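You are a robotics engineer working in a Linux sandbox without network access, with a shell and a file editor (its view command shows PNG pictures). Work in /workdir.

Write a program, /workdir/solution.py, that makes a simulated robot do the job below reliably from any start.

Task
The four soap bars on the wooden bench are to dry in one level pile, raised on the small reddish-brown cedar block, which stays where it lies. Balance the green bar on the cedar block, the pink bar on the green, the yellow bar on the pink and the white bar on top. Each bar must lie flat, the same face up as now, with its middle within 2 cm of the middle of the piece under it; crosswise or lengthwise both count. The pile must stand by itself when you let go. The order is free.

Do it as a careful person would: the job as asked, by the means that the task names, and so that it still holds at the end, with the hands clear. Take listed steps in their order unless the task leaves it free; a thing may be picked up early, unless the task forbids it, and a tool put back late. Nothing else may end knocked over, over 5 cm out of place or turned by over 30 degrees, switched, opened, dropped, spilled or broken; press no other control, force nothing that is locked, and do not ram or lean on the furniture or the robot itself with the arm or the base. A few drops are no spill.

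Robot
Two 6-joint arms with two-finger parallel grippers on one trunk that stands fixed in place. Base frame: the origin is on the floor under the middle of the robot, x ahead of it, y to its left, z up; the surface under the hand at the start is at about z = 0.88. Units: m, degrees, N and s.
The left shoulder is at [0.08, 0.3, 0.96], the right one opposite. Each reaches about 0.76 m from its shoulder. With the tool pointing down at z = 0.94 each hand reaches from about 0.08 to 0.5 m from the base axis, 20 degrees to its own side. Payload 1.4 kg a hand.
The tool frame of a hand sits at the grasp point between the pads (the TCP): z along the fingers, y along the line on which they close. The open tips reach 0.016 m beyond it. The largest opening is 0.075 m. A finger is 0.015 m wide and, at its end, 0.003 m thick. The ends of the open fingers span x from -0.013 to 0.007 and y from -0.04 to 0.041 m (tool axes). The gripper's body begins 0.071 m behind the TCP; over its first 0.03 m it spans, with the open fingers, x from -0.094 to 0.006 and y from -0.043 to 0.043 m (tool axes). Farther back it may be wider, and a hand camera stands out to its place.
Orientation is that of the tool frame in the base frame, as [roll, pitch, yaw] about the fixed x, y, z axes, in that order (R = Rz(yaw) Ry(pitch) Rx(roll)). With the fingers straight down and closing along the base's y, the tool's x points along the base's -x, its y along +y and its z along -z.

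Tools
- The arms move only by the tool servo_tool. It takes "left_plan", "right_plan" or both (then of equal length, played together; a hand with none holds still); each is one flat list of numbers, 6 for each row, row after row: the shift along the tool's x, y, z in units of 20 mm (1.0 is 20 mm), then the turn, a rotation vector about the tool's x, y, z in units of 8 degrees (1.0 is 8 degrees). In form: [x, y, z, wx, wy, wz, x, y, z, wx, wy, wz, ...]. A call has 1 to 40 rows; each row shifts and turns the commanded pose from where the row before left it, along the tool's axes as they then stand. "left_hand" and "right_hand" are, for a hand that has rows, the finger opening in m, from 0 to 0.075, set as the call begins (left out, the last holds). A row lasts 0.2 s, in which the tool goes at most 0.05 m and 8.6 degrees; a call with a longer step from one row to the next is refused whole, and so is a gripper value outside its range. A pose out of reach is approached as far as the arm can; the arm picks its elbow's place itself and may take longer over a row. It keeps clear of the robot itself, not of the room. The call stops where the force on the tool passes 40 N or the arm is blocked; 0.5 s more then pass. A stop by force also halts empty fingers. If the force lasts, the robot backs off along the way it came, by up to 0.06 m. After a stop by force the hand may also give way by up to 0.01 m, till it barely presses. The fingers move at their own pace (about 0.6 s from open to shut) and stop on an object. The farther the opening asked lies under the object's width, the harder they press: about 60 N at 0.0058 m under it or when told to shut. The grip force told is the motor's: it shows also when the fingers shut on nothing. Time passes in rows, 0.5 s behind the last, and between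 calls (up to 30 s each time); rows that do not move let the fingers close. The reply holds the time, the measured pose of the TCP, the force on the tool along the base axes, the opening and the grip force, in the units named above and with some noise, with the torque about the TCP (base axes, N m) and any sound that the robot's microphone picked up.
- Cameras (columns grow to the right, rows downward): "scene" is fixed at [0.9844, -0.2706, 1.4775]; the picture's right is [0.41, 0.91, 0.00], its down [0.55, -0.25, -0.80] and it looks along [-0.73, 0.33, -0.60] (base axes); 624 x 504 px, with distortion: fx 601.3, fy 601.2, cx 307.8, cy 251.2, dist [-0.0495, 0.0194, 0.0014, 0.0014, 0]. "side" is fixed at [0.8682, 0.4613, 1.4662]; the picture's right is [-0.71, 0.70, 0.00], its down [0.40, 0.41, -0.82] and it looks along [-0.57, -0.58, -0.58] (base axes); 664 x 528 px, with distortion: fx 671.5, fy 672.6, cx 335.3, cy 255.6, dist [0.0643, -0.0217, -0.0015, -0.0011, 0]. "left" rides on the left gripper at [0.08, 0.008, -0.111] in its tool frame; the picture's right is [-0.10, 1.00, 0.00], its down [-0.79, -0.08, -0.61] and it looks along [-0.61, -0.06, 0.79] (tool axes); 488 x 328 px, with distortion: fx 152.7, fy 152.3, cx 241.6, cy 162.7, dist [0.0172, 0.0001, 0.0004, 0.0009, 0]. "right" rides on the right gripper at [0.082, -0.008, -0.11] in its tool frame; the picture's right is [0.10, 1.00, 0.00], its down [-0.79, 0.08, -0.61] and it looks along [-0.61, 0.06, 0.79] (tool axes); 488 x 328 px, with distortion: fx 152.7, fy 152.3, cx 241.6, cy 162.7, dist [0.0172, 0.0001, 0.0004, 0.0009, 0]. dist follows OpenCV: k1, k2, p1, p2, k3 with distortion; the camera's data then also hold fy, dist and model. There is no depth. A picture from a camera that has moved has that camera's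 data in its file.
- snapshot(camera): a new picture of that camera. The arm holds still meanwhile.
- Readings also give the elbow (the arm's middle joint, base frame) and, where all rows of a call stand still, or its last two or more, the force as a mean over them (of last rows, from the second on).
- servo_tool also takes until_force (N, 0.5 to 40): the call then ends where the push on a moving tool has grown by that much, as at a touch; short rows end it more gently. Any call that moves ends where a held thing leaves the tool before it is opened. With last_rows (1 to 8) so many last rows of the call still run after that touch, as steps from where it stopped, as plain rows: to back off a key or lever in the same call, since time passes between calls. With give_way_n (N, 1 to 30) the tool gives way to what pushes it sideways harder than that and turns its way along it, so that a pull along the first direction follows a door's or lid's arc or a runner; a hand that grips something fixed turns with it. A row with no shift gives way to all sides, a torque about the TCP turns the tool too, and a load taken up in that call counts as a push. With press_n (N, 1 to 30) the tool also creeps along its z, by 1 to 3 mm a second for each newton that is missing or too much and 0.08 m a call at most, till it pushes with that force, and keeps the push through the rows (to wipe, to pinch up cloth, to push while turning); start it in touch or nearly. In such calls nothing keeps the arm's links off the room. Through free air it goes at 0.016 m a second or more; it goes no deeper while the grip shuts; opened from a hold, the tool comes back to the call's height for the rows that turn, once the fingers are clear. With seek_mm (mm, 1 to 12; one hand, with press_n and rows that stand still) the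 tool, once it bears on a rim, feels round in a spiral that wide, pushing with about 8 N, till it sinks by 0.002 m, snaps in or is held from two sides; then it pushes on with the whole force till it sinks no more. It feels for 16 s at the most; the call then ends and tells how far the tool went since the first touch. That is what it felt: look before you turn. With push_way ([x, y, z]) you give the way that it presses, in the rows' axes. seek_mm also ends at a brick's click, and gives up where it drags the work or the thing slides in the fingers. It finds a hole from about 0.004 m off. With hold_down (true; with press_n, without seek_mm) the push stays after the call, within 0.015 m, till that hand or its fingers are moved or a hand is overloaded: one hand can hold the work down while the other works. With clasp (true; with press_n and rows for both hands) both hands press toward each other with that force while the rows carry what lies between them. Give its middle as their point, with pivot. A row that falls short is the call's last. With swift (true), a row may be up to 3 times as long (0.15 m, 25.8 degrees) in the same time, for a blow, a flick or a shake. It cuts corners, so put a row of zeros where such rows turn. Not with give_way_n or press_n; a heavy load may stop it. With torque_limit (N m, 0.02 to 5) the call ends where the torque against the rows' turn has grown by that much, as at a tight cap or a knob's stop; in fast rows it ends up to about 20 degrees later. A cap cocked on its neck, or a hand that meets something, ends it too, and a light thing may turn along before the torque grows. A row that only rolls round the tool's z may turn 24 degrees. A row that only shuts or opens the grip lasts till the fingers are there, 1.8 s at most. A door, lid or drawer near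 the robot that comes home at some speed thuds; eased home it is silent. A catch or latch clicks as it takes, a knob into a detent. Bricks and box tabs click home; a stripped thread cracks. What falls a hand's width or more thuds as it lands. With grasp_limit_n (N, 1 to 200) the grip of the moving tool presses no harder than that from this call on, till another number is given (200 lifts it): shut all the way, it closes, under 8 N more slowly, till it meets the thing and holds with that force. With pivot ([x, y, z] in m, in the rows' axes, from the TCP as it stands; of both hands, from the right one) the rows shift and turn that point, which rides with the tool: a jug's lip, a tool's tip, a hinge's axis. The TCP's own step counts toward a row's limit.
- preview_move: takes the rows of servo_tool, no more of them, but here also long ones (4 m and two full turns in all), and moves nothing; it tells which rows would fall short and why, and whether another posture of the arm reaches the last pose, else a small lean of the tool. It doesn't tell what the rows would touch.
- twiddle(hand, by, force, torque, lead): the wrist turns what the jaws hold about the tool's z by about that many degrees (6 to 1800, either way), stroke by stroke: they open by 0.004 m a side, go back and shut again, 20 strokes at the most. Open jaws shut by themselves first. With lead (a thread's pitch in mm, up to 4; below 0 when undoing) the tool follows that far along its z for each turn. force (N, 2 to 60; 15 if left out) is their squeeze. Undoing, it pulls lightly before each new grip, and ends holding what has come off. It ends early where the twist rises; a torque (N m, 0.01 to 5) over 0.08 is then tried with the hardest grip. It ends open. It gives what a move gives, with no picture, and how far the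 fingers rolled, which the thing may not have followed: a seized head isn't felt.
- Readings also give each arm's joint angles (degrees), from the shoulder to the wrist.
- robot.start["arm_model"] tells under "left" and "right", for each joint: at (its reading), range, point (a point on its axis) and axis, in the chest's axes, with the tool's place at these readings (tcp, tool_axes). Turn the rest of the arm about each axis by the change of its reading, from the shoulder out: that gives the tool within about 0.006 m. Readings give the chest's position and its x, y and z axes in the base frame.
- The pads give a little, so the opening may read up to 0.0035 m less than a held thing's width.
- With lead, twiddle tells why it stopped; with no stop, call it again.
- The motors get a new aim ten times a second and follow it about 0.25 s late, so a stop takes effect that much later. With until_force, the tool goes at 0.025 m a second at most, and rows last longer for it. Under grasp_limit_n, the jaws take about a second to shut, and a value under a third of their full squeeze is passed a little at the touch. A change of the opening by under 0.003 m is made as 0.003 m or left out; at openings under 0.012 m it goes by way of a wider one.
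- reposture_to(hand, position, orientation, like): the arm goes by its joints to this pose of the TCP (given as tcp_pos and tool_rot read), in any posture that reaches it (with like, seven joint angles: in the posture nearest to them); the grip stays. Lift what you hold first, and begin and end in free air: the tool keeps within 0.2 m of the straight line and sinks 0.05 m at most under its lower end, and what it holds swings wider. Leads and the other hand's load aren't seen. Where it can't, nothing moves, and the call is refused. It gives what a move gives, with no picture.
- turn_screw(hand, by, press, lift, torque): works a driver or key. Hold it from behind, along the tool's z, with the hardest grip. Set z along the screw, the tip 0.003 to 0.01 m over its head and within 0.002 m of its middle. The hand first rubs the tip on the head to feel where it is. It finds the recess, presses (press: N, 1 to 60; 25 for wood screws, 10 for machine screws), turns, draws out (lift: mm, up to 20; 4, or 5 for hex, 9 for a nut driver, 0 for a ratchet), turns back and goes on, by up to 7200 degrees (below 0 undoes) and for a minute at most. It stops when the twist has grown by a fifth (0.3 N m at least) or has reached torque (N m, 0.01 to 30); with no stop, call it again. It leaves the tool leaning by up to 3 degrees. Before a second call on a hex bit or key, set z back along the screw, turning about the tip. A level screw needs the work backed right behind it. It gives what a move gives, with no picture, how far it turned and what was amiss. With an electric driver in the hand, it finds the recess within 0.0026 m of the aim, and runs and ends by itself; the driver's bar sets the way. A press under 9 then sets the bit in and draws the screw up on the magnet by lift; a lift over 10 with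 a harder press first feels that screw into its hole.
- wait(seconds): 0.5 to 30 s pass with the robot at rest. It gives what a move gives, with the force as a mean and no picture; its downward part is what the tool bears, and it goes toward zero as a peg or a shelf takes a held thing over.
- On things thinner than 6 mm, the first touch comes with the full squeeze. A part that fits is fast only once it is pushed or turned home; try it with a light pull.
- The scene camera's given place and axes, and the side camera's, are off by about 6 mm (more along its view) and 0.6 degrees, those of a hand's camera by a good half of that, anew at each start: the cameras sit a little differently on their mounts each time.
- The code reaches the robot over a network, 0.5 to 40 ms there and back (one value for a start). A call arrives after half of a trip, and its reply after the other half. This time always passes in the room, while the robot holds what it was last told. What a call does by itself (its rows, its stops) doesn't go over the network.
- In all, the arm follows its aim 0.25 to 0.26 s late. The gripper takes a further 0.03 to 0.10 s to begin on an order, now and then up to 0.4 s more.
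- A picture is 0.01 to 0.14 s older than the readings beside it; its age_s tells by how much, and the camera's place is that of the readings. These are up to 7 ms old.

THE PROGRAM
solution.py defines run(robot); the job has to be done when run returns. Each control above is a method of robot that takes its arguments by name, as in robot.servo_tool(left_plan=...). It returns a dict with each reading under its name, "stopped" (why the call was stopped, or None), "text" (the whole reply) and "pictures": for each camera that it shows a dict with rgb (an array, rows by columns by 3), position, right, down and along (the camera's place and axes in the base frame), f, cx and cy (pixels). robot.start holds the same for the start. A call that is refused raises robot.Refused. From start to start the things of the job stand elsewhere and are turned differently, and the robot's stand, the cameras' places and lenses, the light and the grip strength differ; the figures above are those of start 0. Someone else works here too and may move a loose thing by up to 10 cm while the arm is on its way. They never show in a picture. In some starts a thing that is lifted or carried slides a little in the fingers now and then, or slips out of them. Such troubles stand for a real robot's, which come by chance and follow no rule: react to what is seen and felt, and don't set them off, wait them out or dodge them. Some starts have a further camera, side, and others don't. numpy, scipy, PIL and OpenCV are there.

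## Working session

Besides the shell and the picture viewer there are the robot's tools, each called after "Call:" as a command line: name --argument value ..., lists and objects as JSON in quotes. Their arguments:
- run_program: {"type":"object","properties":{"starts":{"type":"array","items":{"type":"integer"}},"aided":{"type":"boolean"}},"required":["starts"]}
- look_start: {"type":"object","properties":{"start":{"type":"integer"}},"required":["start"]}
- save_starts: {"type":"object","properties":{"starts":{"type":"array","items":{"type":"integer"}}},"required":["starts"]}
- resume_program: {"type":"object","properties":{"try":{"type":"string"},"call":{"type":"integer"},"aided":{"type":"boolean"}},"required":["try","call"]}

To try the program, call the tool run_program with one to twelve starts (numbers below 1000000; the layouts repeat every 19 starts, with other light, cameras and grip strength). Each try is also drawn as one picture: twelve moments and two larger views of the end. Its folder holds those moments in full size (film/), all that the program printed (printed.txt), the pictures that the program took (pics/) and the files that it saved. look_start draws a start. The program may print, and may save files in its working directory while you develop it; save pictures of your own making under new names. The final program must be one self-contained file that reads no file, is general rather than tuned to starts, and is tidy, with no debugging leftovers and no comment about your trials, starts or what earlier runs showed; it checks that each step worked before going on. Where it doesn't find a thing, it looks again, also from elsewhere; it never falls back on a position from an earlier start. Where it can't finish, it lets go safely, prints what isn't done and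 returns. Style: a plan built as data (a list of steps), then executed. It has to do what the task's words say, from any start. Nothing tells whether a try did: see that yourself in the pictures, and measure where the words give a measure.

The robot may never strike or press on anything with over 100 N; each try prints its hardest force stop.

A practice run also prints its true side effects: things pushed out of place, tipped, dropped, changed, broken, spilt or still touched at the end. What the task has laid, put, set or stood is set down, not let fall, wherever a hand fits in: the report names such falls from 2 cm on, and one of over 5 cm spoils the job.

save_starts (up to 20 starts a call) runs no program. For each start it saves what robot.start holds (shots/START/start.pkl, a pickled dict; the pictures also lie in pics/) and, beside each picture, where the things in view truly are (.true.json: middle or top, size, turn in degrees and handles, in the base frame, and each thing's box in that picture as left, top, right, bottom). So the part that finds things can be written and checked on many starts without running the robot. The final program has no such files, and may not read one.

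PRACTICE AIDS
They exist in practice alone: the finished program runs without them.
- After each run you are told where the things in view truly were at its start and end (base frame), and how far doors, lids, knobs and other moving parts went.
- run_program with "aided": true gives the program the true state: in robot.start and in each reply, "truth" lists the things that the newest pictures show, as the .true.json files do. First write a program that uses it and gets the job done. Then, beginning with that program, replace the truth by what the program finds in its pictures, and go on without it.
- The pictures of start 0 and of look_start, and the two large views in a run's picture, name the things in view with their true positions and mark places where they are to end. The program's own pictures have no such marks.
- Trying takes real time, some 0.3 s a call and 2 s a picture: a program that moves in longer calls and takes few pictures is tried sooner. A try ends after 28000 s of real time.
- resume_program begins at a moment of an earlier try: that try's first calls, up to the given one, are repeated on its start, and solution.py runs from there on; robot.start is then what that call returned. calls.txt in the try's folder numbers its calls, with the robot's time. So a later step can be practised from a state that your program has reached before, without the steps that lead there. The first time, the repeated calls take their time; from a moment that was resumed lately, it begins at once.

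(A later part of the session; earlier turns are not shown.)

Call:
run_program --starts '[2001,31416,407219,58830,662151,714003,88260,190744,243119,505050,777001,936482]'

```text
start 2001: the program ran to its end; ended at 170 s after 136 calls; force stops 0; side effects: none; picture: runs/029_start2001/film.png
truly, at the start (base frame, m): soap bar middle [0.53, -0.237, 0.893], turned -180.0 degrees; cedar block middle [0.506, -0.085, 0.888], turned -174.0 degrees; soap bar middle [0.562, 0.11, 0.893], turned 90.0 degrees; soap bar middle [0.402, -0.096, 0.893], turned -180.0 degrees; soap bar middle [0.467, 0.157, 0.893], turned 90.0 degrees; folded glasses middle [0.657, 0.28, 0.901], turned -80.0 degrees; denim pocket middle [0.664, -0.417, 0.881], its own corners [[0.737, -0.496, 0.881], [0.741, -0.349, 0.881], [0.594, -0.341, 0.883], [0.59, -0.488, 0.881]], 100% lying open; rechargeable battery middle [0.687, 0.404, 0.901], turned -90.0 degrees; rechargeable battery middle [0.687, 0.42, 0.901], turned -90.0 degrees; bobbin winder power switch middle [0.639, 0.525, 0.897], turned to -0.0 degrees (shut 0.0, open 50.0); laundry card middle [0.657, -0.075, 0.88], turned -90.0 degrees; bobbin winder middle [0.687, 0.471, 0.922], turned -90.0 degrees; leather tab middle [0.717, -0.2, 0.882], turned -85.0 degrees; thread spool middle [0.699, 0.455, 0.942], turned 90.0 degrees; iron-on patch middle [0.652, -0.57, 0.881], turned -82.0 degrees; bobbin winder spindle middle [0.692, 0.52, 0.924], turned to -0.0 degrees (shut 0.0, open 360.0)
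truly, at the end (base frame, m): soap bar middle [0.506, -0.085, 0.909], turned -174.0 degrees; cedar block middle [0.506, -0.085, 0.888], turned -174.0 degrees; soap bar middle [0.507, -0.085, 0.935], turned 96.0 degrees; soap bar middle [0.506, -0.085, 0.961], turned -174.0 degrees; soap bar middle [0.508, -0.085, 0.987], turned 5.0 degrees; bobbin winder power switch middle [0.639, 0.525, 0.897], turned to -0.0 degrees (shut 0.0, open 50.0); denim pocket middle [0.664, -0.417, 0.881], its own corners [[0.737, -0.496, 0.881], [0.741, -0.349, 0.881], [0.594, -0.341, 0.883], [0.59, -0.488, 0.881]], 100% lying open; folded glasses middle [0.657, 0.28, 0.901], turned -80.0 degrees; iron-on patch middle [0.652, -0.57, 0.881], turned -82.0 degrees
truly, parts that move: bobbin winder power switch turns from 0 (shut) to 50 (open) degrees: -0 at the start, -0 to -0 on the way, -0 at the end; bobbin winder spindle turns from 0 (shut) to 360 (open) degrees: -0 at the start, -0 to -0 on the way, -0 at the end; battery tester test button slides from 0 (shut) to 3 (open) mm: -0 at the start, -0 to -0 on the way, -0 at the end; eyelet press lever turns from 0 (shut) to 28 (open) degrees: -0 at the start, -0 to -0 on the way, -0 at the end
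The four bars stand on the block.

start 31416: the program ran to its end; ended at 202 s after 159 calls; force stops 0; side effects: none; picture: runs/029_start31416/film.png
truly, at the start (base frame, m): soap bar middle [0.556, -0.054, 0.893], turned -180.0 degrees; cedar block middle [0.553, 0.024, 0.888], turned -101.0 degrees; soap bar middle [0.542, 0.236, 0.893], turned 90.0 degrees; soap bar middle [0.355, -0.128, 0.893], turned -180.0 degrees; soap bar middle [0.396, 0.06, 0.893], turned 90.0 degrees; folded glasses middle [0.657, 0.28, 0.901], turned -80.0 degrees; denim pocket middle [0.664, -0.417, 0.881], its own corners [[0.737, -0.496, 0.881], [0.741, -0.349, 0.881], [0.594, -0.341, 0.883], [0.59, -0.488, 0.881]], 100% lying open; rechargeable battery middle [0.687, 0.404, 0.901], turned -90.0 degrees; rechargeable battery middle [0.687, 0.42, 0.901], turned -90.0 degrees; bobbin winder power switch middle [0.639, 0.525, 0.897], turned to -0.0 degrees (shut 0.0, open 50.0); laundry card middle [0.657, -0.075, 0.88], turned -90.0 degrees; leather tab middle [0.717, -0.2, 0.882], turned -85.0 degrees; bobbin winder middle [0.687, 0.471, 0.922], turned -90.0 degrees; thread spool middle [0.699, 0.455, 0.942], turned 90.0 degrees; iron-on patch middle [0.652, -0.57, 0.881], turned -82.0 degrees; battery tester test button middle [0.669, 0.04, 0.903], slid to -0.0 (shut 0.0, open 0.003)
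truly, at the end (base frame, m): soap bar middle [0.553, 0.024, 0.909], turned 170.0 degrees; cedar block middle [0.553, 0.024, 0.888], turned -100.0 degrees; soap bar middle [0.552, 0.023, 0.935], turned 170.0 degrees; soap bar middle [0.551, 0.023, 0.961], turned 170.0 degrees; soap bar middle [0.552, 0.022, 0.987], turned 170.0 degrees; bobbin winder power switch middle [0.639, 0.525, 0.897], turned to -0.0 degrees (shut 0.0, open 50.0); denim pocket middle [0.664, -0.417, 0.881], its own corners [[0.737, -0.496, 0.881], [0.741, -0.349, 0.881], [0.594, -0.341, 0.883], [0.59, -0.488, 0.881]], 100% lying open
truly, parts that move: bobbin winder power switch turns from 0 (shut) to 50 (open) degrees: -0 at the start, -0 to -0 on the way, -0 at the end; battery tester test button slides from 0 (shut) to 3 (open) mm: -0 at the start, -0 to -0 on the way, -0 at the end; bobbin winder spindle turns from 0 (shut) to 360 (open) degrees: -0 at the start, -0 to -0 on the way, -0 at the end; sewing machine power switch turns from 0 (shut) to 50 (open) degrees: -0 at the start, -0 to -0 on the way, -0 at the end; ultrasonic cleaner start button slides from 0 (shut) to 3 (open) mm: -0 at the start, -0 to -0 on the way, -0 at the end; label printer print button slides from 0 (shut) to 3 (open) mm: -0 at the start, -0 to -0 on the way, -0 at the end; battery drawer slides from 0 (shut) to 520 (open) mm: 0 at the start, 0 to 0 on the way, 0 at the end; button drawer slides from 0 (shut) to 520 (open) mm: 0 at the start, 0 to 0 on the way, 0 at the end
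The four bars stand on the block.

start 407219: the program ran to its end; ended at 176 s after 138 calls; force stops 0; side effects: none; picture: runs/029_start407219/film.png
truly, at the start (base frame, m): soap bar middle [0.621, -0.178, 0.893], turned -180.0 degrees; cedar block middle [0.589, 0.019, 0.888], turned 135.0 degrees; soap bar middle [0.51, 0.169, 0.893], turned 90.0 degrees; soap bar middle [0.416, -0.192, 0.893], turned -180.0 degrees; soap bar middle [0.462, 0.072, 0.893], turned 90.0 degrees; folded glasses middle [0.707, 0.28, 0.901], turned -80.0 degrees; denim pocket middle [0.714, -0.417, 0.881], its own corners [[0.787, -0.496, 0.881], [0.791, -0.349, 0.881], [0.644, -0.341, 0.883], [0.64, -0.488, 0.881]], 100% lying open; rechargeable battery middle [0.737, 0.404, 0.901], turned -90.0 degrees; bobbin winder power switch middle [0.689, 0.525, 0.897], turned to -0.0 degrees (shut 0.0, open 50.0); rechargeable battery middle [0.737, 0.42, 0.901], turned -90.0 degrees
truly, at the end (base frame, m): soap bar middle [0.592, 0.02, 0.909], turned -134.0 degrees; cedar block middle [0.589, 0.019, 0.888], turned 135.0 degrees; soap bar middle [0.591, 0.019, 0.935], turned 136.0 degrees; soap bar middle [0.59, 0.019, 0.961], turned -133.0 degrees; soap bar middle [0.591, 0.017, 0.987], turned 136.0 degrees
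truly, parts that move: bobbin winder power switch turns from 0 (shut) to 50 (open) degrees: -0 at the start, -0 to -0 on the way, -0 at the end; battery tester test button slides from 0 (shut) to 3 (open) mm: -0 at the start, -0 to -0 on the way, -0 at the end; eyelet press lever turns from 0 (shut) to 28 (open) degrees: -0 at the start, -0 to -0 on the way, -0 at the end; ultrasonic cleaner start button slides from 0 (shut) to 3 (open) mm: -0 at the start, -0 to -0 on the way, -0 at the end; battery drawer slides from 0 (shut) to 520 (open) mm: 0 at the start, 0 to 0 on the way, 0 at the end; button drawer slides from 0 (shut) to 520 (open) mm: 0 at the start, 0 to 0 on the way, 0 at the end
The four bars stand on the block.

start 58830: the program ran to its end; ended at 225 s after 166 calls; force stops 0; side effects: none; picture: runs/029_start58830/film.png
truly, at the start (base frame, m): soap bar middle [0.53, -0.237, 0.893], turned -180.0 degrees; cedar block middle [0.506, -0.085, 0.888], turned -174.0 degrees; soap bar middle [0.562, 0.11, 0.893], turned 90.0 degrees; soap bar middle [0.402, -0.096, 0.893], turned -180.0 degrees; soap bar middle [0.467, 0.157, 0.893], turned 90.0 degrees; folded glasses middle [0.657, 0.28, 0.901], turned -80.0 degrees; denim pocket middle [0.664, -0.417, 0.881], its own corners [[0.737, -0.496, 0.881], [0.741, -0.349, 0.881], [0.594, -0.341, 0.883], [0.59, -0.488, 0.881]], 100% lying open; rechargeable battery middle [0.687, 0.404, 0.901], turned -90.0 degrees; rechargeable battery middle [0.687, 0.42, 0.901], turned -90.0 degrees; bobbin winder power switch middle [0.639, 0.525, 0.897], turned to -0.0 degrees (shut 0.0, open 50.0); laundry card middle [0.657, -0.075, 0.88], turned -90.0 degrees; bobbin winder middle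 [0.687, 0.471, 0.922], turned -90.0 degrees; leather tab middle [0.717, -0.2, 0.882], turned -85.0 degrees; thread spool middle [0.699, 0.455, 0.942], turned 90.0 degrees; iron-on patch middle [0.652, -0.57, 0.881], turned -82.0 degrees; bobbin winder spindle middle [0.692, 0.52, 0.924], turned to -0.0 degrees (shut 0.0, open 360.0)
truly, at the end (base frame, m): soap bar middle [0.506, -0.084, 0.909], turned -175.0 degrees; cedar block middle [0.506, -0.085, 0.888], turned -174.0 degrees; soap bar middle [0.505, -0.085, 0.935], turned 95.0 degrees; soap bar middle [0.506, -0.085, 0.961], turned -174.0 degrees; soap bar middle [0.508, -0.085, 0.987], turned 5.0 degrees; denim pocket middle [0.664, -0.417, 0.881], its own corners [[0.737, -0.496, 0.881], [0.741, -0.349, 0.881], [0.594, -0.341, 0.883], [0.59, -0.488, 0.881]], 100% lying open; folded glasses middle [0.657, 0.28, 0.901], turned -80.0 degrees; iron-on patch middle [0.652, -0.57, 0.881], turned -82.0 degrees
truly, parts that move: bobbin winder power switch turns from 0 (shut) to 50 (open) degrees: -0 at the start, -0 to -0 on the way, -0 at the end; bobbin winder spindle turns from 0 (shut) to 360 (open) degrees: -0 at the start, -0 to -0 on the way, -0 at the end; battery tester test button slides from 0 (shut) to 3 (open) mm: -0 at the start, -0 to -0 on the way, -0 at the end; eyelet press lever turns from 0 (shut) to 28 (open) degrees: -0 at the start, -0 to -0 on the way, -0 at the end
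Setback: the pink bar has slipped out.
Setback: the pink bar has slipped out.
The four bars stand on the block.

start 662151: the program ran to its end; ended at 345 s after 264 calls; force stops 0; side effects: none; picture: runs/029_start662151/film.png
truly, at the start (base frame, m): soap bar middle [0.528, -0.224, 0.893], turned -180.0 degrees; cedar block middle [0.584, 0.098, 0.888], turned 3.0 degrees; soap bar middle [0.511, 0.084, 0.893], turned 90.0 degrees; soap bar middle [0.55, -0.069, 0.893], turned -180.0 degrees; soap bar middle [0.391, 0.17, 0.893], turned 90.0 degrees; folded glasses middle [0.657, 0.28, 0.901], turned -80.0 degrees; denim pocket middle [0.664, -0.417, 0.881], its own corners [[0.737, -0.496, 0.881], [0.741, -0.349, 0.881], [0.594, -0.341, 0.883], [0.59, -0.488, 0.881]], 100% lying open; rechargeable battery middle [0.687, 0.404, 0.901], turned -90.0 degrees; rechargeable battery middle [0.687, 0.42, 0.901], turned -90.0 degrees; bobbin winder power switch middle [0.639, 0.525, 0.897], turned to -0.0 degrees (shut 0.0, open 50.0); laundry card middle [0.657, -0.075, 0.88], turned -90.0 degrees; leather tab middle [0.717, -0.2, 0.882], turned -85.0 degrees; bobbin winder middle [0.687, 0.471, 0.922], turned -90.0 degrees; thread spool middle [0.699, 0.455, 0.942], turned 90.0 degrees; iron-on patch middle [0.652, -0.57, 0.881], turned -82.0 degrees; battery drawer middle [0.715, -0.245, 0.723], slid to 0.0 (shut 0.0, open 0.52)
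truly, at the end (base frame, m): soap bar middle [0.584, 0.099, 0.909], turned -177.0 degrees; cedar block middle [0.584, 0.099, 0.888], turned 2.0 degrees; soap bar middle [0.585, 0.098, 0.935], turned -177.0 degrees; soap bar middle [0.587, 0.099, 0.961], turned -177.0 degrees; soap bar middle [0.586, 0.1, 0.987], turned -177.0 degrees; bobbin winder power switch middle [0.639, 0.525, 0.897], turned to -0.0 degrees (shut 0.0, open 50.0)
truly, parts that move: bobbin winder power switch turns from 0 (shut) to 50 (open) degrees: -0 at the start, -0 to -0 on the way, -0 at the end; battery drawer slides from 0 (shut) to 520 (open) mm: 0 at the start, 0 to 0 on the way, 0 at the end; battery tester test button slides from 0 (shut) to 3 (open) mm: -0 at the start, -0 to -0 on the way, -0 at the end; button drawer slides from 0 (shut) to 520 (open) mm: 0 at the start, 0 to 0 on the way, 0 at the end; eyelet press lever turns from 0 (shut) to 28 (open) degrees: -0 at the start, -0 to -0 on the way, -0 at the end; bobbin winder spindle turns from 0 (shut) to 360 (open) degrees: -0 at the start, -0 to -0 on the way, -0 at the end
Setback: the white bar has slipped out.
Setback: the pink bar has slipped out.
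Setback: the pink bar has slipped out.
The four bars stand on the block.

start 714003: the program ran to its end; ended at 190 s after 159 calls; force stops 0; side effects: none; picture: runs/029_start714003/film.png
truly, at the start (base frame, m): soap bar middle [0.531, -0.251, 0.893], turned -180.0 degrees; cedar block middle [0.491, -0.081, 0.888], turned -180.0 degrees; soap bar middle [0.558, 0.075, 0.893], turned 90.0 degrees; soap bar middle [0.475, -0.161, 0.893], turned -180.0 degrees; soap bar middle [0.395, 0.024, 0.893], turned 90.0 degrees; folded glasses middle [0.657, 0.23, 0.901], turned -80.0 degrees; bobbin winder power switch middle [0.639, 0.475, 0.897], turned to -0.0 degrees (shut 0.0, open 50.0); laundry card middle [0.657, -0.125, 0.88], turned -90.0 degrees; denim pocket middle [0.664, -0.467, 0.881], its own corners [[0.737, -0.546, 0.881], [0.741, -0.399, 0.881], [0.594, -0.391, 0.883], [0.59, -0.538, 0.881]], 100% lying open; bobbin winder middle [0.687, 0.421, 0.922], turned -90.0 degrees; thread spool middle [0.699, 0.405, 0.942], turned 90.0 degrees; leather tab middle [0.717, -0.25, 0.882], turned -85.0 degrees; bobbin winder spindle middle [0.692, 0.47, 0.924], turned to -0.0 degrees (shut 0.0, open 360.0); spare bobbin middle [0.657, 0.55, 0.886], turned 90.0 degrees
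truly, at the end (base frame, m): soap bar middle [0.492, -0.081, 0.909], turned -180.0 degrees; cedar block middle [0.491, -0.081, 0.888], turned -180.0 degrees; soap bar middle [0.493, -0.083, 0.935], turned 180.0 degrees; soap bar middle [0.492, -0.081, 0.961], turned -180.0 degrees; soap bar middle [0.492, -0.082, 0.987], turned 0.0 degrees; denim pocket middle [0.664, -0.467, 0.881], its own corners [[0.737, -0.546, 0.881], [0.741, -0.399, 0.881], [0.594, -0.391, 0.883], [0.59, -0.538, 0.881]], 100% lying open
truly, parts that move: bobbin winder power switch turns from 0 (shut) to 50 (open) degrees: -0 at the start, -0 to -0 on the way, -0 at the end; bobbin winder spindle turns from 0 (shut) to 360 (open) degrees: -0 at the start, -0 to -0 on the way, -0 at the end; battery tester test button slides from 0 (shut) to 3 (open) mm: -0 at the start, -0 to -0 on the way, -0 at the end; eyelet press lever turns from 0 (shut) to 28 (open) degrees: -0 at the start, -0 to -0 on the way, -0 at the end
The four bars stand on the block.

start 88260: the program ran to its end; ended at 150 s after 102 calls; force stops 0; side effects: none; picture: runs/029_start88260/film.png
truly, at the start (base frame, m): soap bar middle [0.42, -0.145, 0.893], turned -180.0 degrees; cedar block middle [0.527, -0.023, 0.888], turned -62.0 degrees; soap bar middle [0.481, 0.3, 0.893], turned 90.0 degrees; soap bar middle [0.466, 0.065, 0.893], turned -180.0 degrees; soap bar middle [0.495, 0.193, 0.893], turned 90.0 degrees; folded glasses middle [0.657, 0.33, 0.901], turned -80.0 degrees; denim pocket middle [0.664, -0.367, 0.881], its own corners [[0.737, -0.446, 0.881], [0.741, -0.299, 0.881], [0.594, -0.291, 0.883], [0.59, -0.438, 0.881]], 100% lying open; iron-on patch middle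 [0.652, -0.52, 0.881], turned -82.0 degrees; rechargeable battery middle [0.687, 0.454, 0.901], turned -90.0 degrees; rechargeable battery middle [0.687, 0.47, 0.901], turned -90.0 degrees; battery tester test button middle [0.669, 0.09, 0.903], slid to -0.0 (shut 0.0, open 0.003); battery tester middle [0.687, 0.11, 0.896], turned -90.0 degrees; bobbin winder power switch middle [0.639, 0.575, 0.897], turned to -0.0 degrees (shut 0.0, open 50.0); leather tab middle [0.717, -0.15, 0.882], turned -85.0 degrees; laundry card middle [0.657, -0.025, 0.88], turned -90.0 degrees; thread spool middle [0.699, 0.505, 0.942], turned 90.0 degrees
truly, at the end (base frame, m): soap bar middle [0.527, -0.022, 0.909], turned -153.0 degrees; cedar block middle [0.527, -0.023, 0.888], turned -62.0 degrees; soap bar middle [0.525, -0.023, 0.935], turned -64.0 degrees; soap bar middle [0.505, 0.011, 0.961], turned -159.0 degrees; soap bar middle [0.495, 0.193, 0.893], turned 90.0 degrees; iron-on patch middle [0.652, -0.52, 0.881], turned -82.0 degrees; folded glasses middle [0.657, 0.33, 0.901], turned -80.0 degrees; denim pocket middle [0.664, -0.367, 0.881], its own corners [[0.737, -0.446, 0.881], [0.741, -0.299, 0.881], [0.594, -0.291, 0.883], [0.59, -0.438, 0.881]], 100% lying open
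truly, parts that move: battery tester test button slides from 0 (shut) to 3 (open) mm: -0 at the start, -0 to -0 on the way, -0 at the end; bobbin winder power switch turns from 0 (shut) to 50 (open) degrees: -0 at the start, -0 to -0 on the way, -0 at the end; bobbin winder spindle turns from 0 (shut) to 360 (open) degrees: -0 at the start, -0 to -0 on the way, -0 at the end
Setback: the yellow bar has slipped out.
Not in place on the pile: yellow, white.

start 190744: the program ran to its end; ended at 214 s after 174 calls; force stops 0; side effects: none; picture: runs/029_start190744/film.png
truly, at the start (base frame, m): soap bar middle [0.56, -0.172, 0.893], turned -180.0 degrees; cedar block middle [0.501, 0.052, 0.888], turned 178.0 degrees; soap bar middle [0.557, 0.192, 0.893], turned 90.0 degrees; soap bar middle [0.534, -0.074, 0.893], turned -180.0 degrees; soap bar middle [0.44, 0.198, 0.893], turned 90.0 degrees; folded glasses middle [0.657, 0.28, 0.901], turned -80.0 degrees; denim pocket middle [0.664, -0.417, 0.881], its own corners [[0.737, -0.496, 0.881], [0.741, -0.349, 0.881], [0.594, -0.341, 0.883], [0.59, -0.488, 0.881]], 100% lying open; rechargeable battery middle [0.687, 0.404, 0.901], turned -90.0 degrees; rechargeable battery middle [0.687, 0.42, 0.901], turned -90.0 degrees; bobbin winder power switch middle [0.639, 0.525, 0.897], turned to -0.0 degrees (shut 0.0, open 50.0); laundry card middle [0.657, -0.075, 0.88], turned -90.0 degrees; leather tab middle [0.717, -0.2, 0.882], turned -85.0 degrees; bobbin winder middle [0.687, 0.471, 0.922], turned -90.0 degrees; thread spool middle [0.699, 0.455, 0.942], turned 90.0 degrees; iron-on patch middle [0.652, -0.57, 0.881], turned -82.0 degrees; battery drawer middle [0.715, -0.245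, 0.723], slid to 0.0 (shut 0.0, open 0.52)
truly, at the end (base frame, m): soap bar middle [0.502, 0.053, 0.909], turned 179.0 degrees; cedar block middle [0.501, 0.052, 0.888], turned 179.0 degrees; soap bar middle [0.502, 0.052, 0.935], turned 179.0 degrees; soap bar middle [0.503, 0.053, 0.961], turned 178.0 degrees; soap bar middle [0.503, 0.053, 0.987], turned 179.0 degrees; denim pocket middle [0.664, -0.417, 0.881], its own corners [[0.737, -0.496, 0.881], [0.741, -0.349, 0.881], [0.594, -0.341, 0.883], [0.59, -0.488, 0.881]], 100% lying open; bobbin winder power switch middle [0.639, 0.525, 0.897], turned to -0.0 degrees (shut 0.0, open 50.0)
truly, parts that move: bobbin winder power switch turns from 0 (shut) to 50 (open) degrees: -0 at the start, -0 to -0 on the way, -0 at the end; battery drawer slides from 0 (shut) to 520 (open) mm: 0 at the start, 0 to 0 on the way, 0 at the end; battery tester test button slides from 0 (shut) to 3 (open) mm: -0 at the start, -0 to -0 on the way, -0 at the end; button drawer slides from 0 (shut) to 520 (open) mm: 0 at the start, 0 to 0 on the way, 0 at the end; eyelet press lever turns from 0 (shut) to 28 (open) degrees: -0 at the start, -0 to -0 on the way, -0 at the end; bobbin winder spindle turns from 0 (shut) to 360 (open) degrees: -0 at the start, -0 to -0 on the way, -0 at the end
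The four bars stand on the block.

start 243119: the program ran to its end; ended at 208 s after 153 calls; force stops 0; side effects: none; picture: runs/029_start243119/film.png
truly, at the start (base frame, m): soap bar middle [0.6, -0.16, 0.893], turned -180.0 degrees; cedar block middle [0.554, -0.03, 0.888], turned 168.0 degrees; soap bar middle [0.474, 0.151, 0.893], turned 90.0 degrees; soap bar middle [0.479, -0.211, 0.893], turned -180.0 degrees; soap bar middle [0.444, 0.019, 0.893], turned 90.0 degrees; folded glasses middle [0.657, 0.28, 0.901], turned -80.0 degrees; denim pocket middle [0.664, -0.417, 0.881], its own corners [[0.737, -0.496, 0.881], [0.741, -0.349, 0.881], [0.594, -0.341, 0.883], [0.59, -0.488, 0.881]], 100% lying open; rechargeable battery middle [0.687, 0.404, 0.901], turned -90.0 degrees; rechargeable battery middle [0.687, 0.42, 0.901], turned -90.0 degrees; bobbin winder power switch middle [0.639, 0.525, 0.897], turned to -0.0 degrees (shut 0.0, open 50.0); laundry card middle [0.657, -0.075, 0.88], turned -90.0 degrees; leather tab middle [0.717, -0.2, 0.882], turned -85.0 degrees; bobbin winder middle [0.687, 0.471, 0.922], turned -90.0 degrees; thread spool middle [0.699, 0.455, 0.942], turned 90.0 degrees; iron-on patch middle [0.652, -0.57, 0.881], turned -82.0 degrees; bobbin winder spindle middle [0.692, 0.52, 0.924], turned to -0.0 degrees (shut 0.0, open 360.0)
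truly, at the end (base frame, m): soap bar middle [0.554, -0.03, 0.909], turned 168.0 degrees; cedar block middle [0.554, -0.03, 0.888], turned 168.0 degrees; soap bar middle [0.556, -0.031, 0.935], turned 167.0 degrees; soap bar middle [0.555, -0.031, 0.961], turned 168.0 degrees; soap bar middle [0.557, -0.03, 0.987], turned 168.0 degrees; bobbin winder power switch middle [0.639, 0.525, 0.897], turned to -0.0 degrees (shut 0.0, open 50.0); denim pocket middle [0.664, -0.417, 0.881], its own corners [[0.737, -0.496, 0.881], [0.741, -0.349, 0.881], [0.594, -0.341, 0.883], [0.59, -0.488, 0.881]], 100% lying open; iron-on patch middle [0.652, -0.57, 0.881], turned -82.0 degrees
truly, parts that move: bobbin winder power switch turns from 0 (shut) to 50 (open) degrees: -0 at the start, -0 to -0 on the way, -0 at the end; bobbin winder spindle turns from 0 (shut) to 360 (open) degrees: -0 at the start, -0 to -0 on the way, -0 at the end; battery tester test button slides from 0 (shut) to 3 (open) mm: -0 at the start, -0 to -0 on the way, -0 at the end; eyelet press lever turns from 0 (shut) to 28 (open) degrees: -0 at the start, -0 to -0 on the way, -0 at the end; ultrasonic cleaner start button slides from 0 (shut) to 3 (open) mm: -0 at the start, -0 to -0 on the way, -0 at the end
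Setback: the pink bar has slipped out.
The four bars stand on the block.

start 505050: the program ran to its end; ended at 174 s after 130 calls; force stops 0; side effects: none; picture: runs/029_start505050/film.png
truly, at the start (base frame, m): soap bar middle [0.621, -0.178, 0.893], turned -180.0 degrees; cedar block middle [0.589, 0.019, 0.888], turned 135.0 degrees; soap bar middle [0.51, 0.169, 0.893], turned 90.0 degrees; soap bar middle [0.416, -0.192, 0.893], turned -180.0 degrees; soap bar middle [0.462, 0.072, 0.893], turned 90.0 degrees; folded glasses middle [0.707, 0.28, 0.901], turned -80.0 degrees; denim pocket middle [0.714, -0.417, 0.881], its own corners [[0.787, -0.496, 0.881], [0.791, -0.349, 0.881], [0.644, -0.341, 0.883], [0.64, -0.488, 0.881]], 100% lying open; rechargeable battery middle [0.737, 0.404, 0.901], turned -90.0 degrees; bobbin winder power switch middle [0.689, 0.525, 0.897], turned to -0.0 degrees (shut 0.0, open 50.0); rechargeable battery middle [0.737, 0.42, 0.901], turned -90.0 degrees
truly, at the end (base frame, m): soap bar middle [0.592, 0.02, 0.909], turned -134.0 degrees; cedar block middle [0.589, 0.019, 0.888], turned 135.0 degrees; soap bar middle [0.59, 0.019, 0.935], turned 136.0 degrees; soap bar middle [0.592, 0.022, 0.961], turned -134.0 degrees; soap bar middle [0.592, 0.018, 0.987], turned 136.0 degrees
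truly, parts that move: bobbin winder power switch turns from 0 (shut) to 50 (open) degrees: -0 at the start, -0 to -0 on the way, -0 at the end; battery tester test button slides from 0 (shut) to 3 (open) mm: -0 at the start, -0 to -0 on the way, -0 at the end; eyelet press lever turns from 0 (shut) to 28 (open) degrees: -0 at the start, -0 to -0 on the way, -0 at the end; ultrasonic cleaner start button slides from 0 (shut) to 3 (open) mm: -0 at the start, -0 to -0 on the way, -0 at the end; bobbin winder spindle turns from 0 (shut) to 360 (open) degrees: -0 at the start, -0 to -0 on the way, -0 at the end; battery drawer slides from 0 (shut) to 520 (open) mm: 0 at the start, 0 to 0 on the way, 0 at the end; button drawer slides from 0 (shut) to 520 (open) mm: 0 at the start, 0 to 0 on the way, 0 at the end
The four bars stand on the block.

start 777001: the program ran to its end; ended at 189 s after 153 calls; force stops 0; side effects: none; picture: runs/029_start777001/film.png
truly, at the start (base frame, m): soap bar middle [0.528, -0.165, 0.893], turned -180.0 degrees; cedar block middle [0.586, 0.095, 0.888], turned 63.0 degrees; soap bar middle [0.471, 0.071, 0.893], turned 90.0 degrees; soap bar middle [0.517, -0.086, 0.893], turned -180.0 degrees; soap bar middle [0.47, 0.197, 0.893], turned 90.0 degrees; folded glasses middle [0.657, 0.28, 0.901], turned -80.0 degrees; denim pocket middle [0.664, -0.417, 0.881], its own corners [[0.737, -0.496, 0.881], [0.741, -0.349, 0.881], [0.594, -0.341, 0.883], [0.59, -0.488, 0.881]], 100% lying open; rechargeable battery middle [0.687, 0.404, 0.901], turned -90.0 degrees; rechargeable battery middle [0.687, 0.42, 0.901], turned -90.0 degrees; bobbin winder power switch middle [0.639, 0.525, 0.897], turned to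 -0.0 degrees (shut 0.0, open 50.0); laundry card middle [0.657, -0.075, 0.88], turned -90.0 degrees; bobbin winder middle [0.687, 0.471, 0.922], turned -90.0 degrees; leather tab middle [0.717, -0.2, 0.882], turned -85.0 degrees; thread spool middle [0.699, 0.455, 0.942], turned 90.0 degrees; iron-on patch middle [0.652, -0.57, 0.881], turned -82.0 degrees; battery tester test button middle [0.669, 0.04, 0.903], slid to -0.0 (shut 0.0, open 0.003)
truly, at the end (base frame, m): soap bar middle [0.587, 0.096, 0.909], turned -117.0 degrees; cedar block middle [0.586, 0.095, 0.888], turned 63.0 degrees; soap bar middle [0.586, 0.095, 0.935], turned 154.0 degrees; soap bar middle [0.589, 0.094, 0.961], turned 154.0 degrees; soap bar middle [0.588, 0.093, 0.987], turned 153.0 degrees; folded glasses middle [0.657, 0.28, 0.901], turned -80.0 degrees; denim pocket middle [0.664, -0.417, 0.881], its own corners [[0.737, -0.496, 0.881], [0.741, -0.349, 0.881], [0.594, -0.341, 0.883], [0.59, -0.488, 0.881]], 100% lying open; iron-on patch middle [0.652, -0.57, 0.881], turned -82.0 degrees
truly, parts that move: bobbin winder power switch turns from 0 (shut) to 50 (open) degrees: -0 at the start, -0 to -0 on the way, -0 at the end; battery tester test button slides from 0 (shut) to 3 (open) mm: -0 at the start, -0 to -0 on the way, -0 at the end; eyelet press lever turns from 0 (shut) to 28 (open) degrees: -0 at the start, -0 to -0 on the way, -0 at the end; ultrasonic cleaner start button slides from 0 (shut) to 3 (open) mm: -0 at the start, -0 to -0 on the way, -0 at the end
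Setback: the yellow bar has slipped out.
The four bars stand on the block.

start 936482: the program ran to its end; ended at 238 s after 160 calls; force stops 0; side effects: none; picture: runs/029_start936482/film.png
truly, at the start (base frame, m): soap bar middle [0.535, -0.12, 0.893], turned -180.0 degrees; cedar block middle [0.547, -0.041, 0.888], turned -26.0 degrees; soap bar middle [0.568, 0.228, 0.893], turned 90.0 degrees; soap bar middle [0.435, -0.063, 0.893], turned -180.0 degrees; soap bar middle [0.494, 0.049, 0.893], turned 90.0 degrees; folded glasses middle [0.657, 0.28, 0.901], turned -80.0 degrees; denim pocket middle [0.664, -0.417, 0.881], its own corners [[0.737, -0.496, 0.881], [0.741, -0.349, 0.881], [0.594, -0.341, 0.883], [0.59, -0.488, 0.881]], 100% lying open; rechargeable battery middle [0.687, 0.404, 0.901], turned -90.0 degrees; rechargeable battery middle [0.687, 0.42, 0.901], turned -90.0 degrees; bobbin winder power switch middle [0.639, 0.525, 0.897], turned to -0.0 degrees (shut 0.0, open 50.0); laundry card middle [0.657, -0.075, 0.88], turned -90.0 degrees; bobbin winder middle [0.687, 0.471, 0.922], turned -90.0 degrees; thread spool middle [0.699, 0.455, 0.942], turned 90.0 degrees; leather tab middle [0.717, -0.2, 0.882], turned -85.0 degrees; iron-on patch middle [0.652, -0.57, 0.881], turned -82.0 degrees; bobbin winder spindle middle [0.692, 0.52, 0.924], turned to -0.0 degrees (shut 0.0, open 360.0)
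truly, at the end (base frame, m): soap bar middle [0.548, -0.044, 0.909], turned -116.0 degrees; cedar block middle [0.547, -0.041, 0.888], turned -26.0 degrees; soap bar middle [0.547, -0.042, 0.935], turned 154.0 degrees; soap bar middle [0.545, -0.043, 0.961], turned -115.0 degrees; soap bar middle [0.494, 0.049, 0.893], turned 90.0 degrees; bobbin winder power switch middle [0.639, 0.525, 0.897], turned to -0.0 degrees (shut 0.0, open 50.0); denim pocket middle [0.664, -0.417, 0.881], its own corners [[0.737, -0.496, 0.881], [0.741, -0.349, 0.881], [0.594, -0.341, 0.883], [0.59, -0.488, 0.881]], 100% lying open; iron-on patch middle [0.652, -0.57, 0.881], turned -82.0 degrees; folded glasses middle [0.657, 0.28, 0.901], turned -80.0 degrees
truly, parts that move: bobbin winder power switch turns from 0 (shut) to 50 (open) degrees: -0 at the start, -0 to -0 on the way, -0 at the end; bobbin winder spindle turns from 0 (shut) to 360 (open) degrees: -0 at the start, -0 to -0 on the way, -0 at the end; battery tester test button slides from 0 (shut) to 3 (open) mm: -0 at the start, -0 to -0 on the way, -0 at the end; eyelet press lever turns from 0 (shut) to 28 (open) degrees: -0 at the start, -0 to -0 on the way, -0 at the end; ultrasonic cleaner start button slides from 0 (shut) to 3 (open) mm: -0 at the start, -0 to -0 on the way, -0 at the end
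Setback: the fingers did not shut on the white bar.
Setback: the white bar does not lie as planned.
Not in place on the pile: white.
```

View /workdir/runs/029_start936482/film.png

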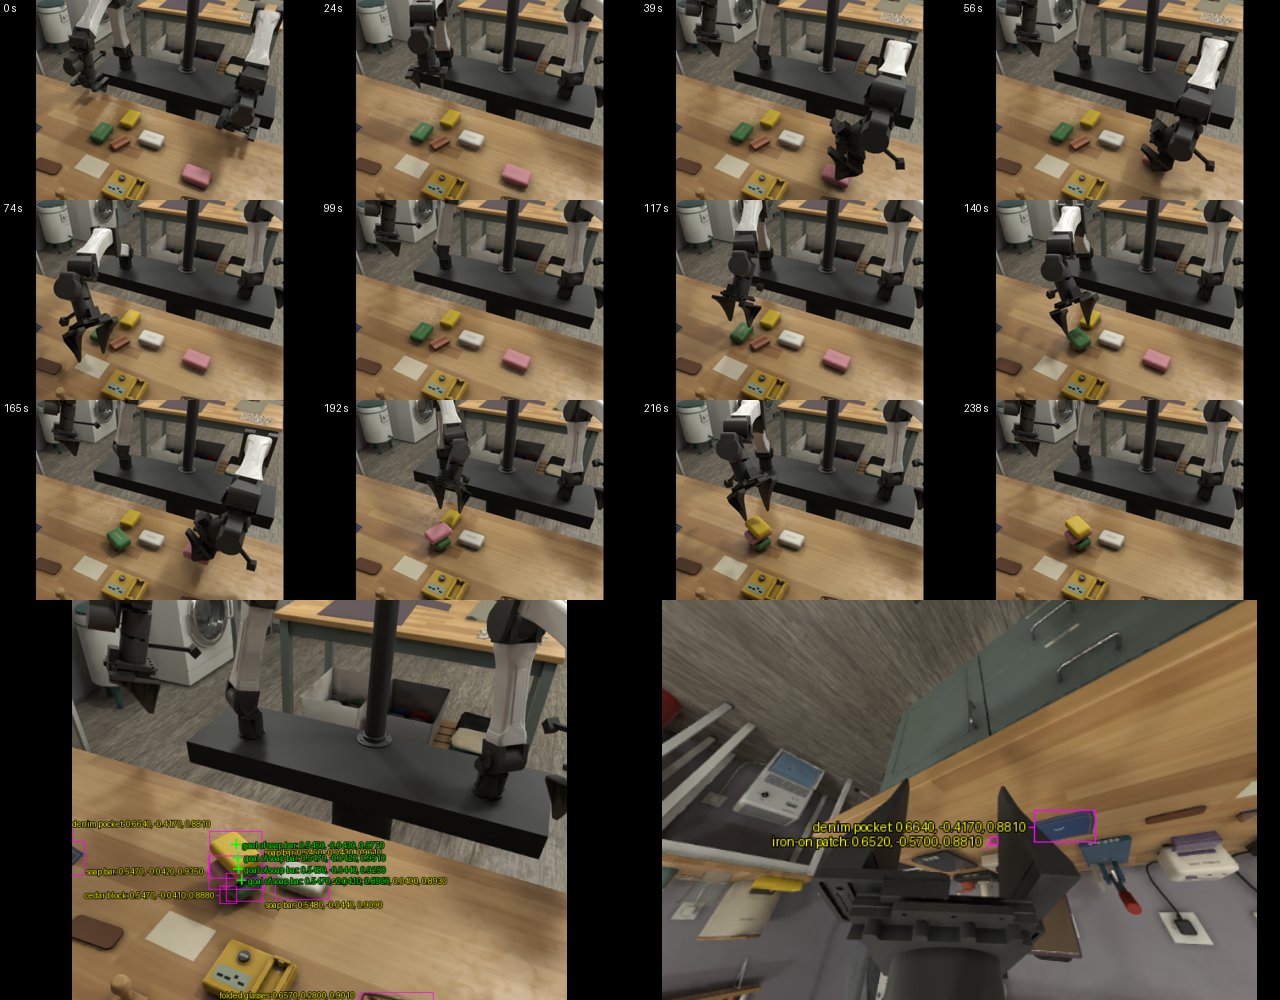

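```bash
cd /workdir; tail -26 runs/029_start936482/calls.txt | tr '\n' ';'; echo; ls runs/029_start936482/pics | grep png | tail -20 | tr '\n' ' '; echo; tail -12 runs/029_start88260/calls.txt | tr '\n' ';'; echo; ls runs/029_start88260/pics | grep png | tail -8 | tr '\n' ' '; cat runs/029_start936482/pics/$(ls runs/029_start936482/pics | grep json | tail -1) | head -c 700
```

```text
135 206.2 s snapshot;136 206.4 s snapshot;137 206.8 s snapshot;138 208.4 s servo_tool;139 208.4 s snapshot;140 209.7 s servo_tool;141 209.8 s snapshot;142 211.1 s servo_tool;143 211.1 s snapshot;144 213.8 s servo_tool;145 215.7 s servo_tool;146 215.8 s snapshot;147 215.9 s snapshot;148 216.1 s snapshot;149 217.2 s servo_tool;150 223.4 s servo_tool;151 223.4 s snapshot;152 223.6 s snapshot;153 229.6 s servo_tool;154 229.6 s snapshot;155 229.8 s snapshot;156 230.2 s snapshot;157 231.7 s servo_tool;158 237.7 s servo_tool;159 237.7 s snapshot;160 237.9 s snapshot;
144_right.png 146_right.png 148_right.png 150_right.png 154_right.png 155_scene.png 156_side.png 158_right.png 160_right.png 162_right.png 165_right.png 166_scene.png 167_side.png 170_scene.png 171_side.png 173_left.png 174_scene.png 175_side.png 178_scene.png 179_side.png 
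91 128.7 s snapshot;92 131.7 s servo_tool;93 131.8 s snapshot;94 133.9 s servo_tool;95 133.9 s snapshot;96 135.8 s servo_tool;97 139.4 s servo_tool;98 141.3 s servo_tool;99 142.6 s servo_tool;100 149.0 s servo_tool;101 149.0 s snapshot;102 149.7 s snapshot;
100_side.png 102_right.png 104_right.png 106_right.png 109_right.png 111_right.png 119_scene.png 120_side.png {"position": [0.8766, -0.4409, 1.4884], "right": [0.7325, 0.6807, 0.0], "down": [0.4159, -0.4476, -0.7917], "along": [-0.5389, 0.5799, -0.611], "f": 716.1, "cx": 335.3, "cy": 255.6, "fy": 717.4, "dist": [0.0643, -0.0217, -0.0015, -0.0011, 0], "model": "radial", "age_s": 0.053}
```

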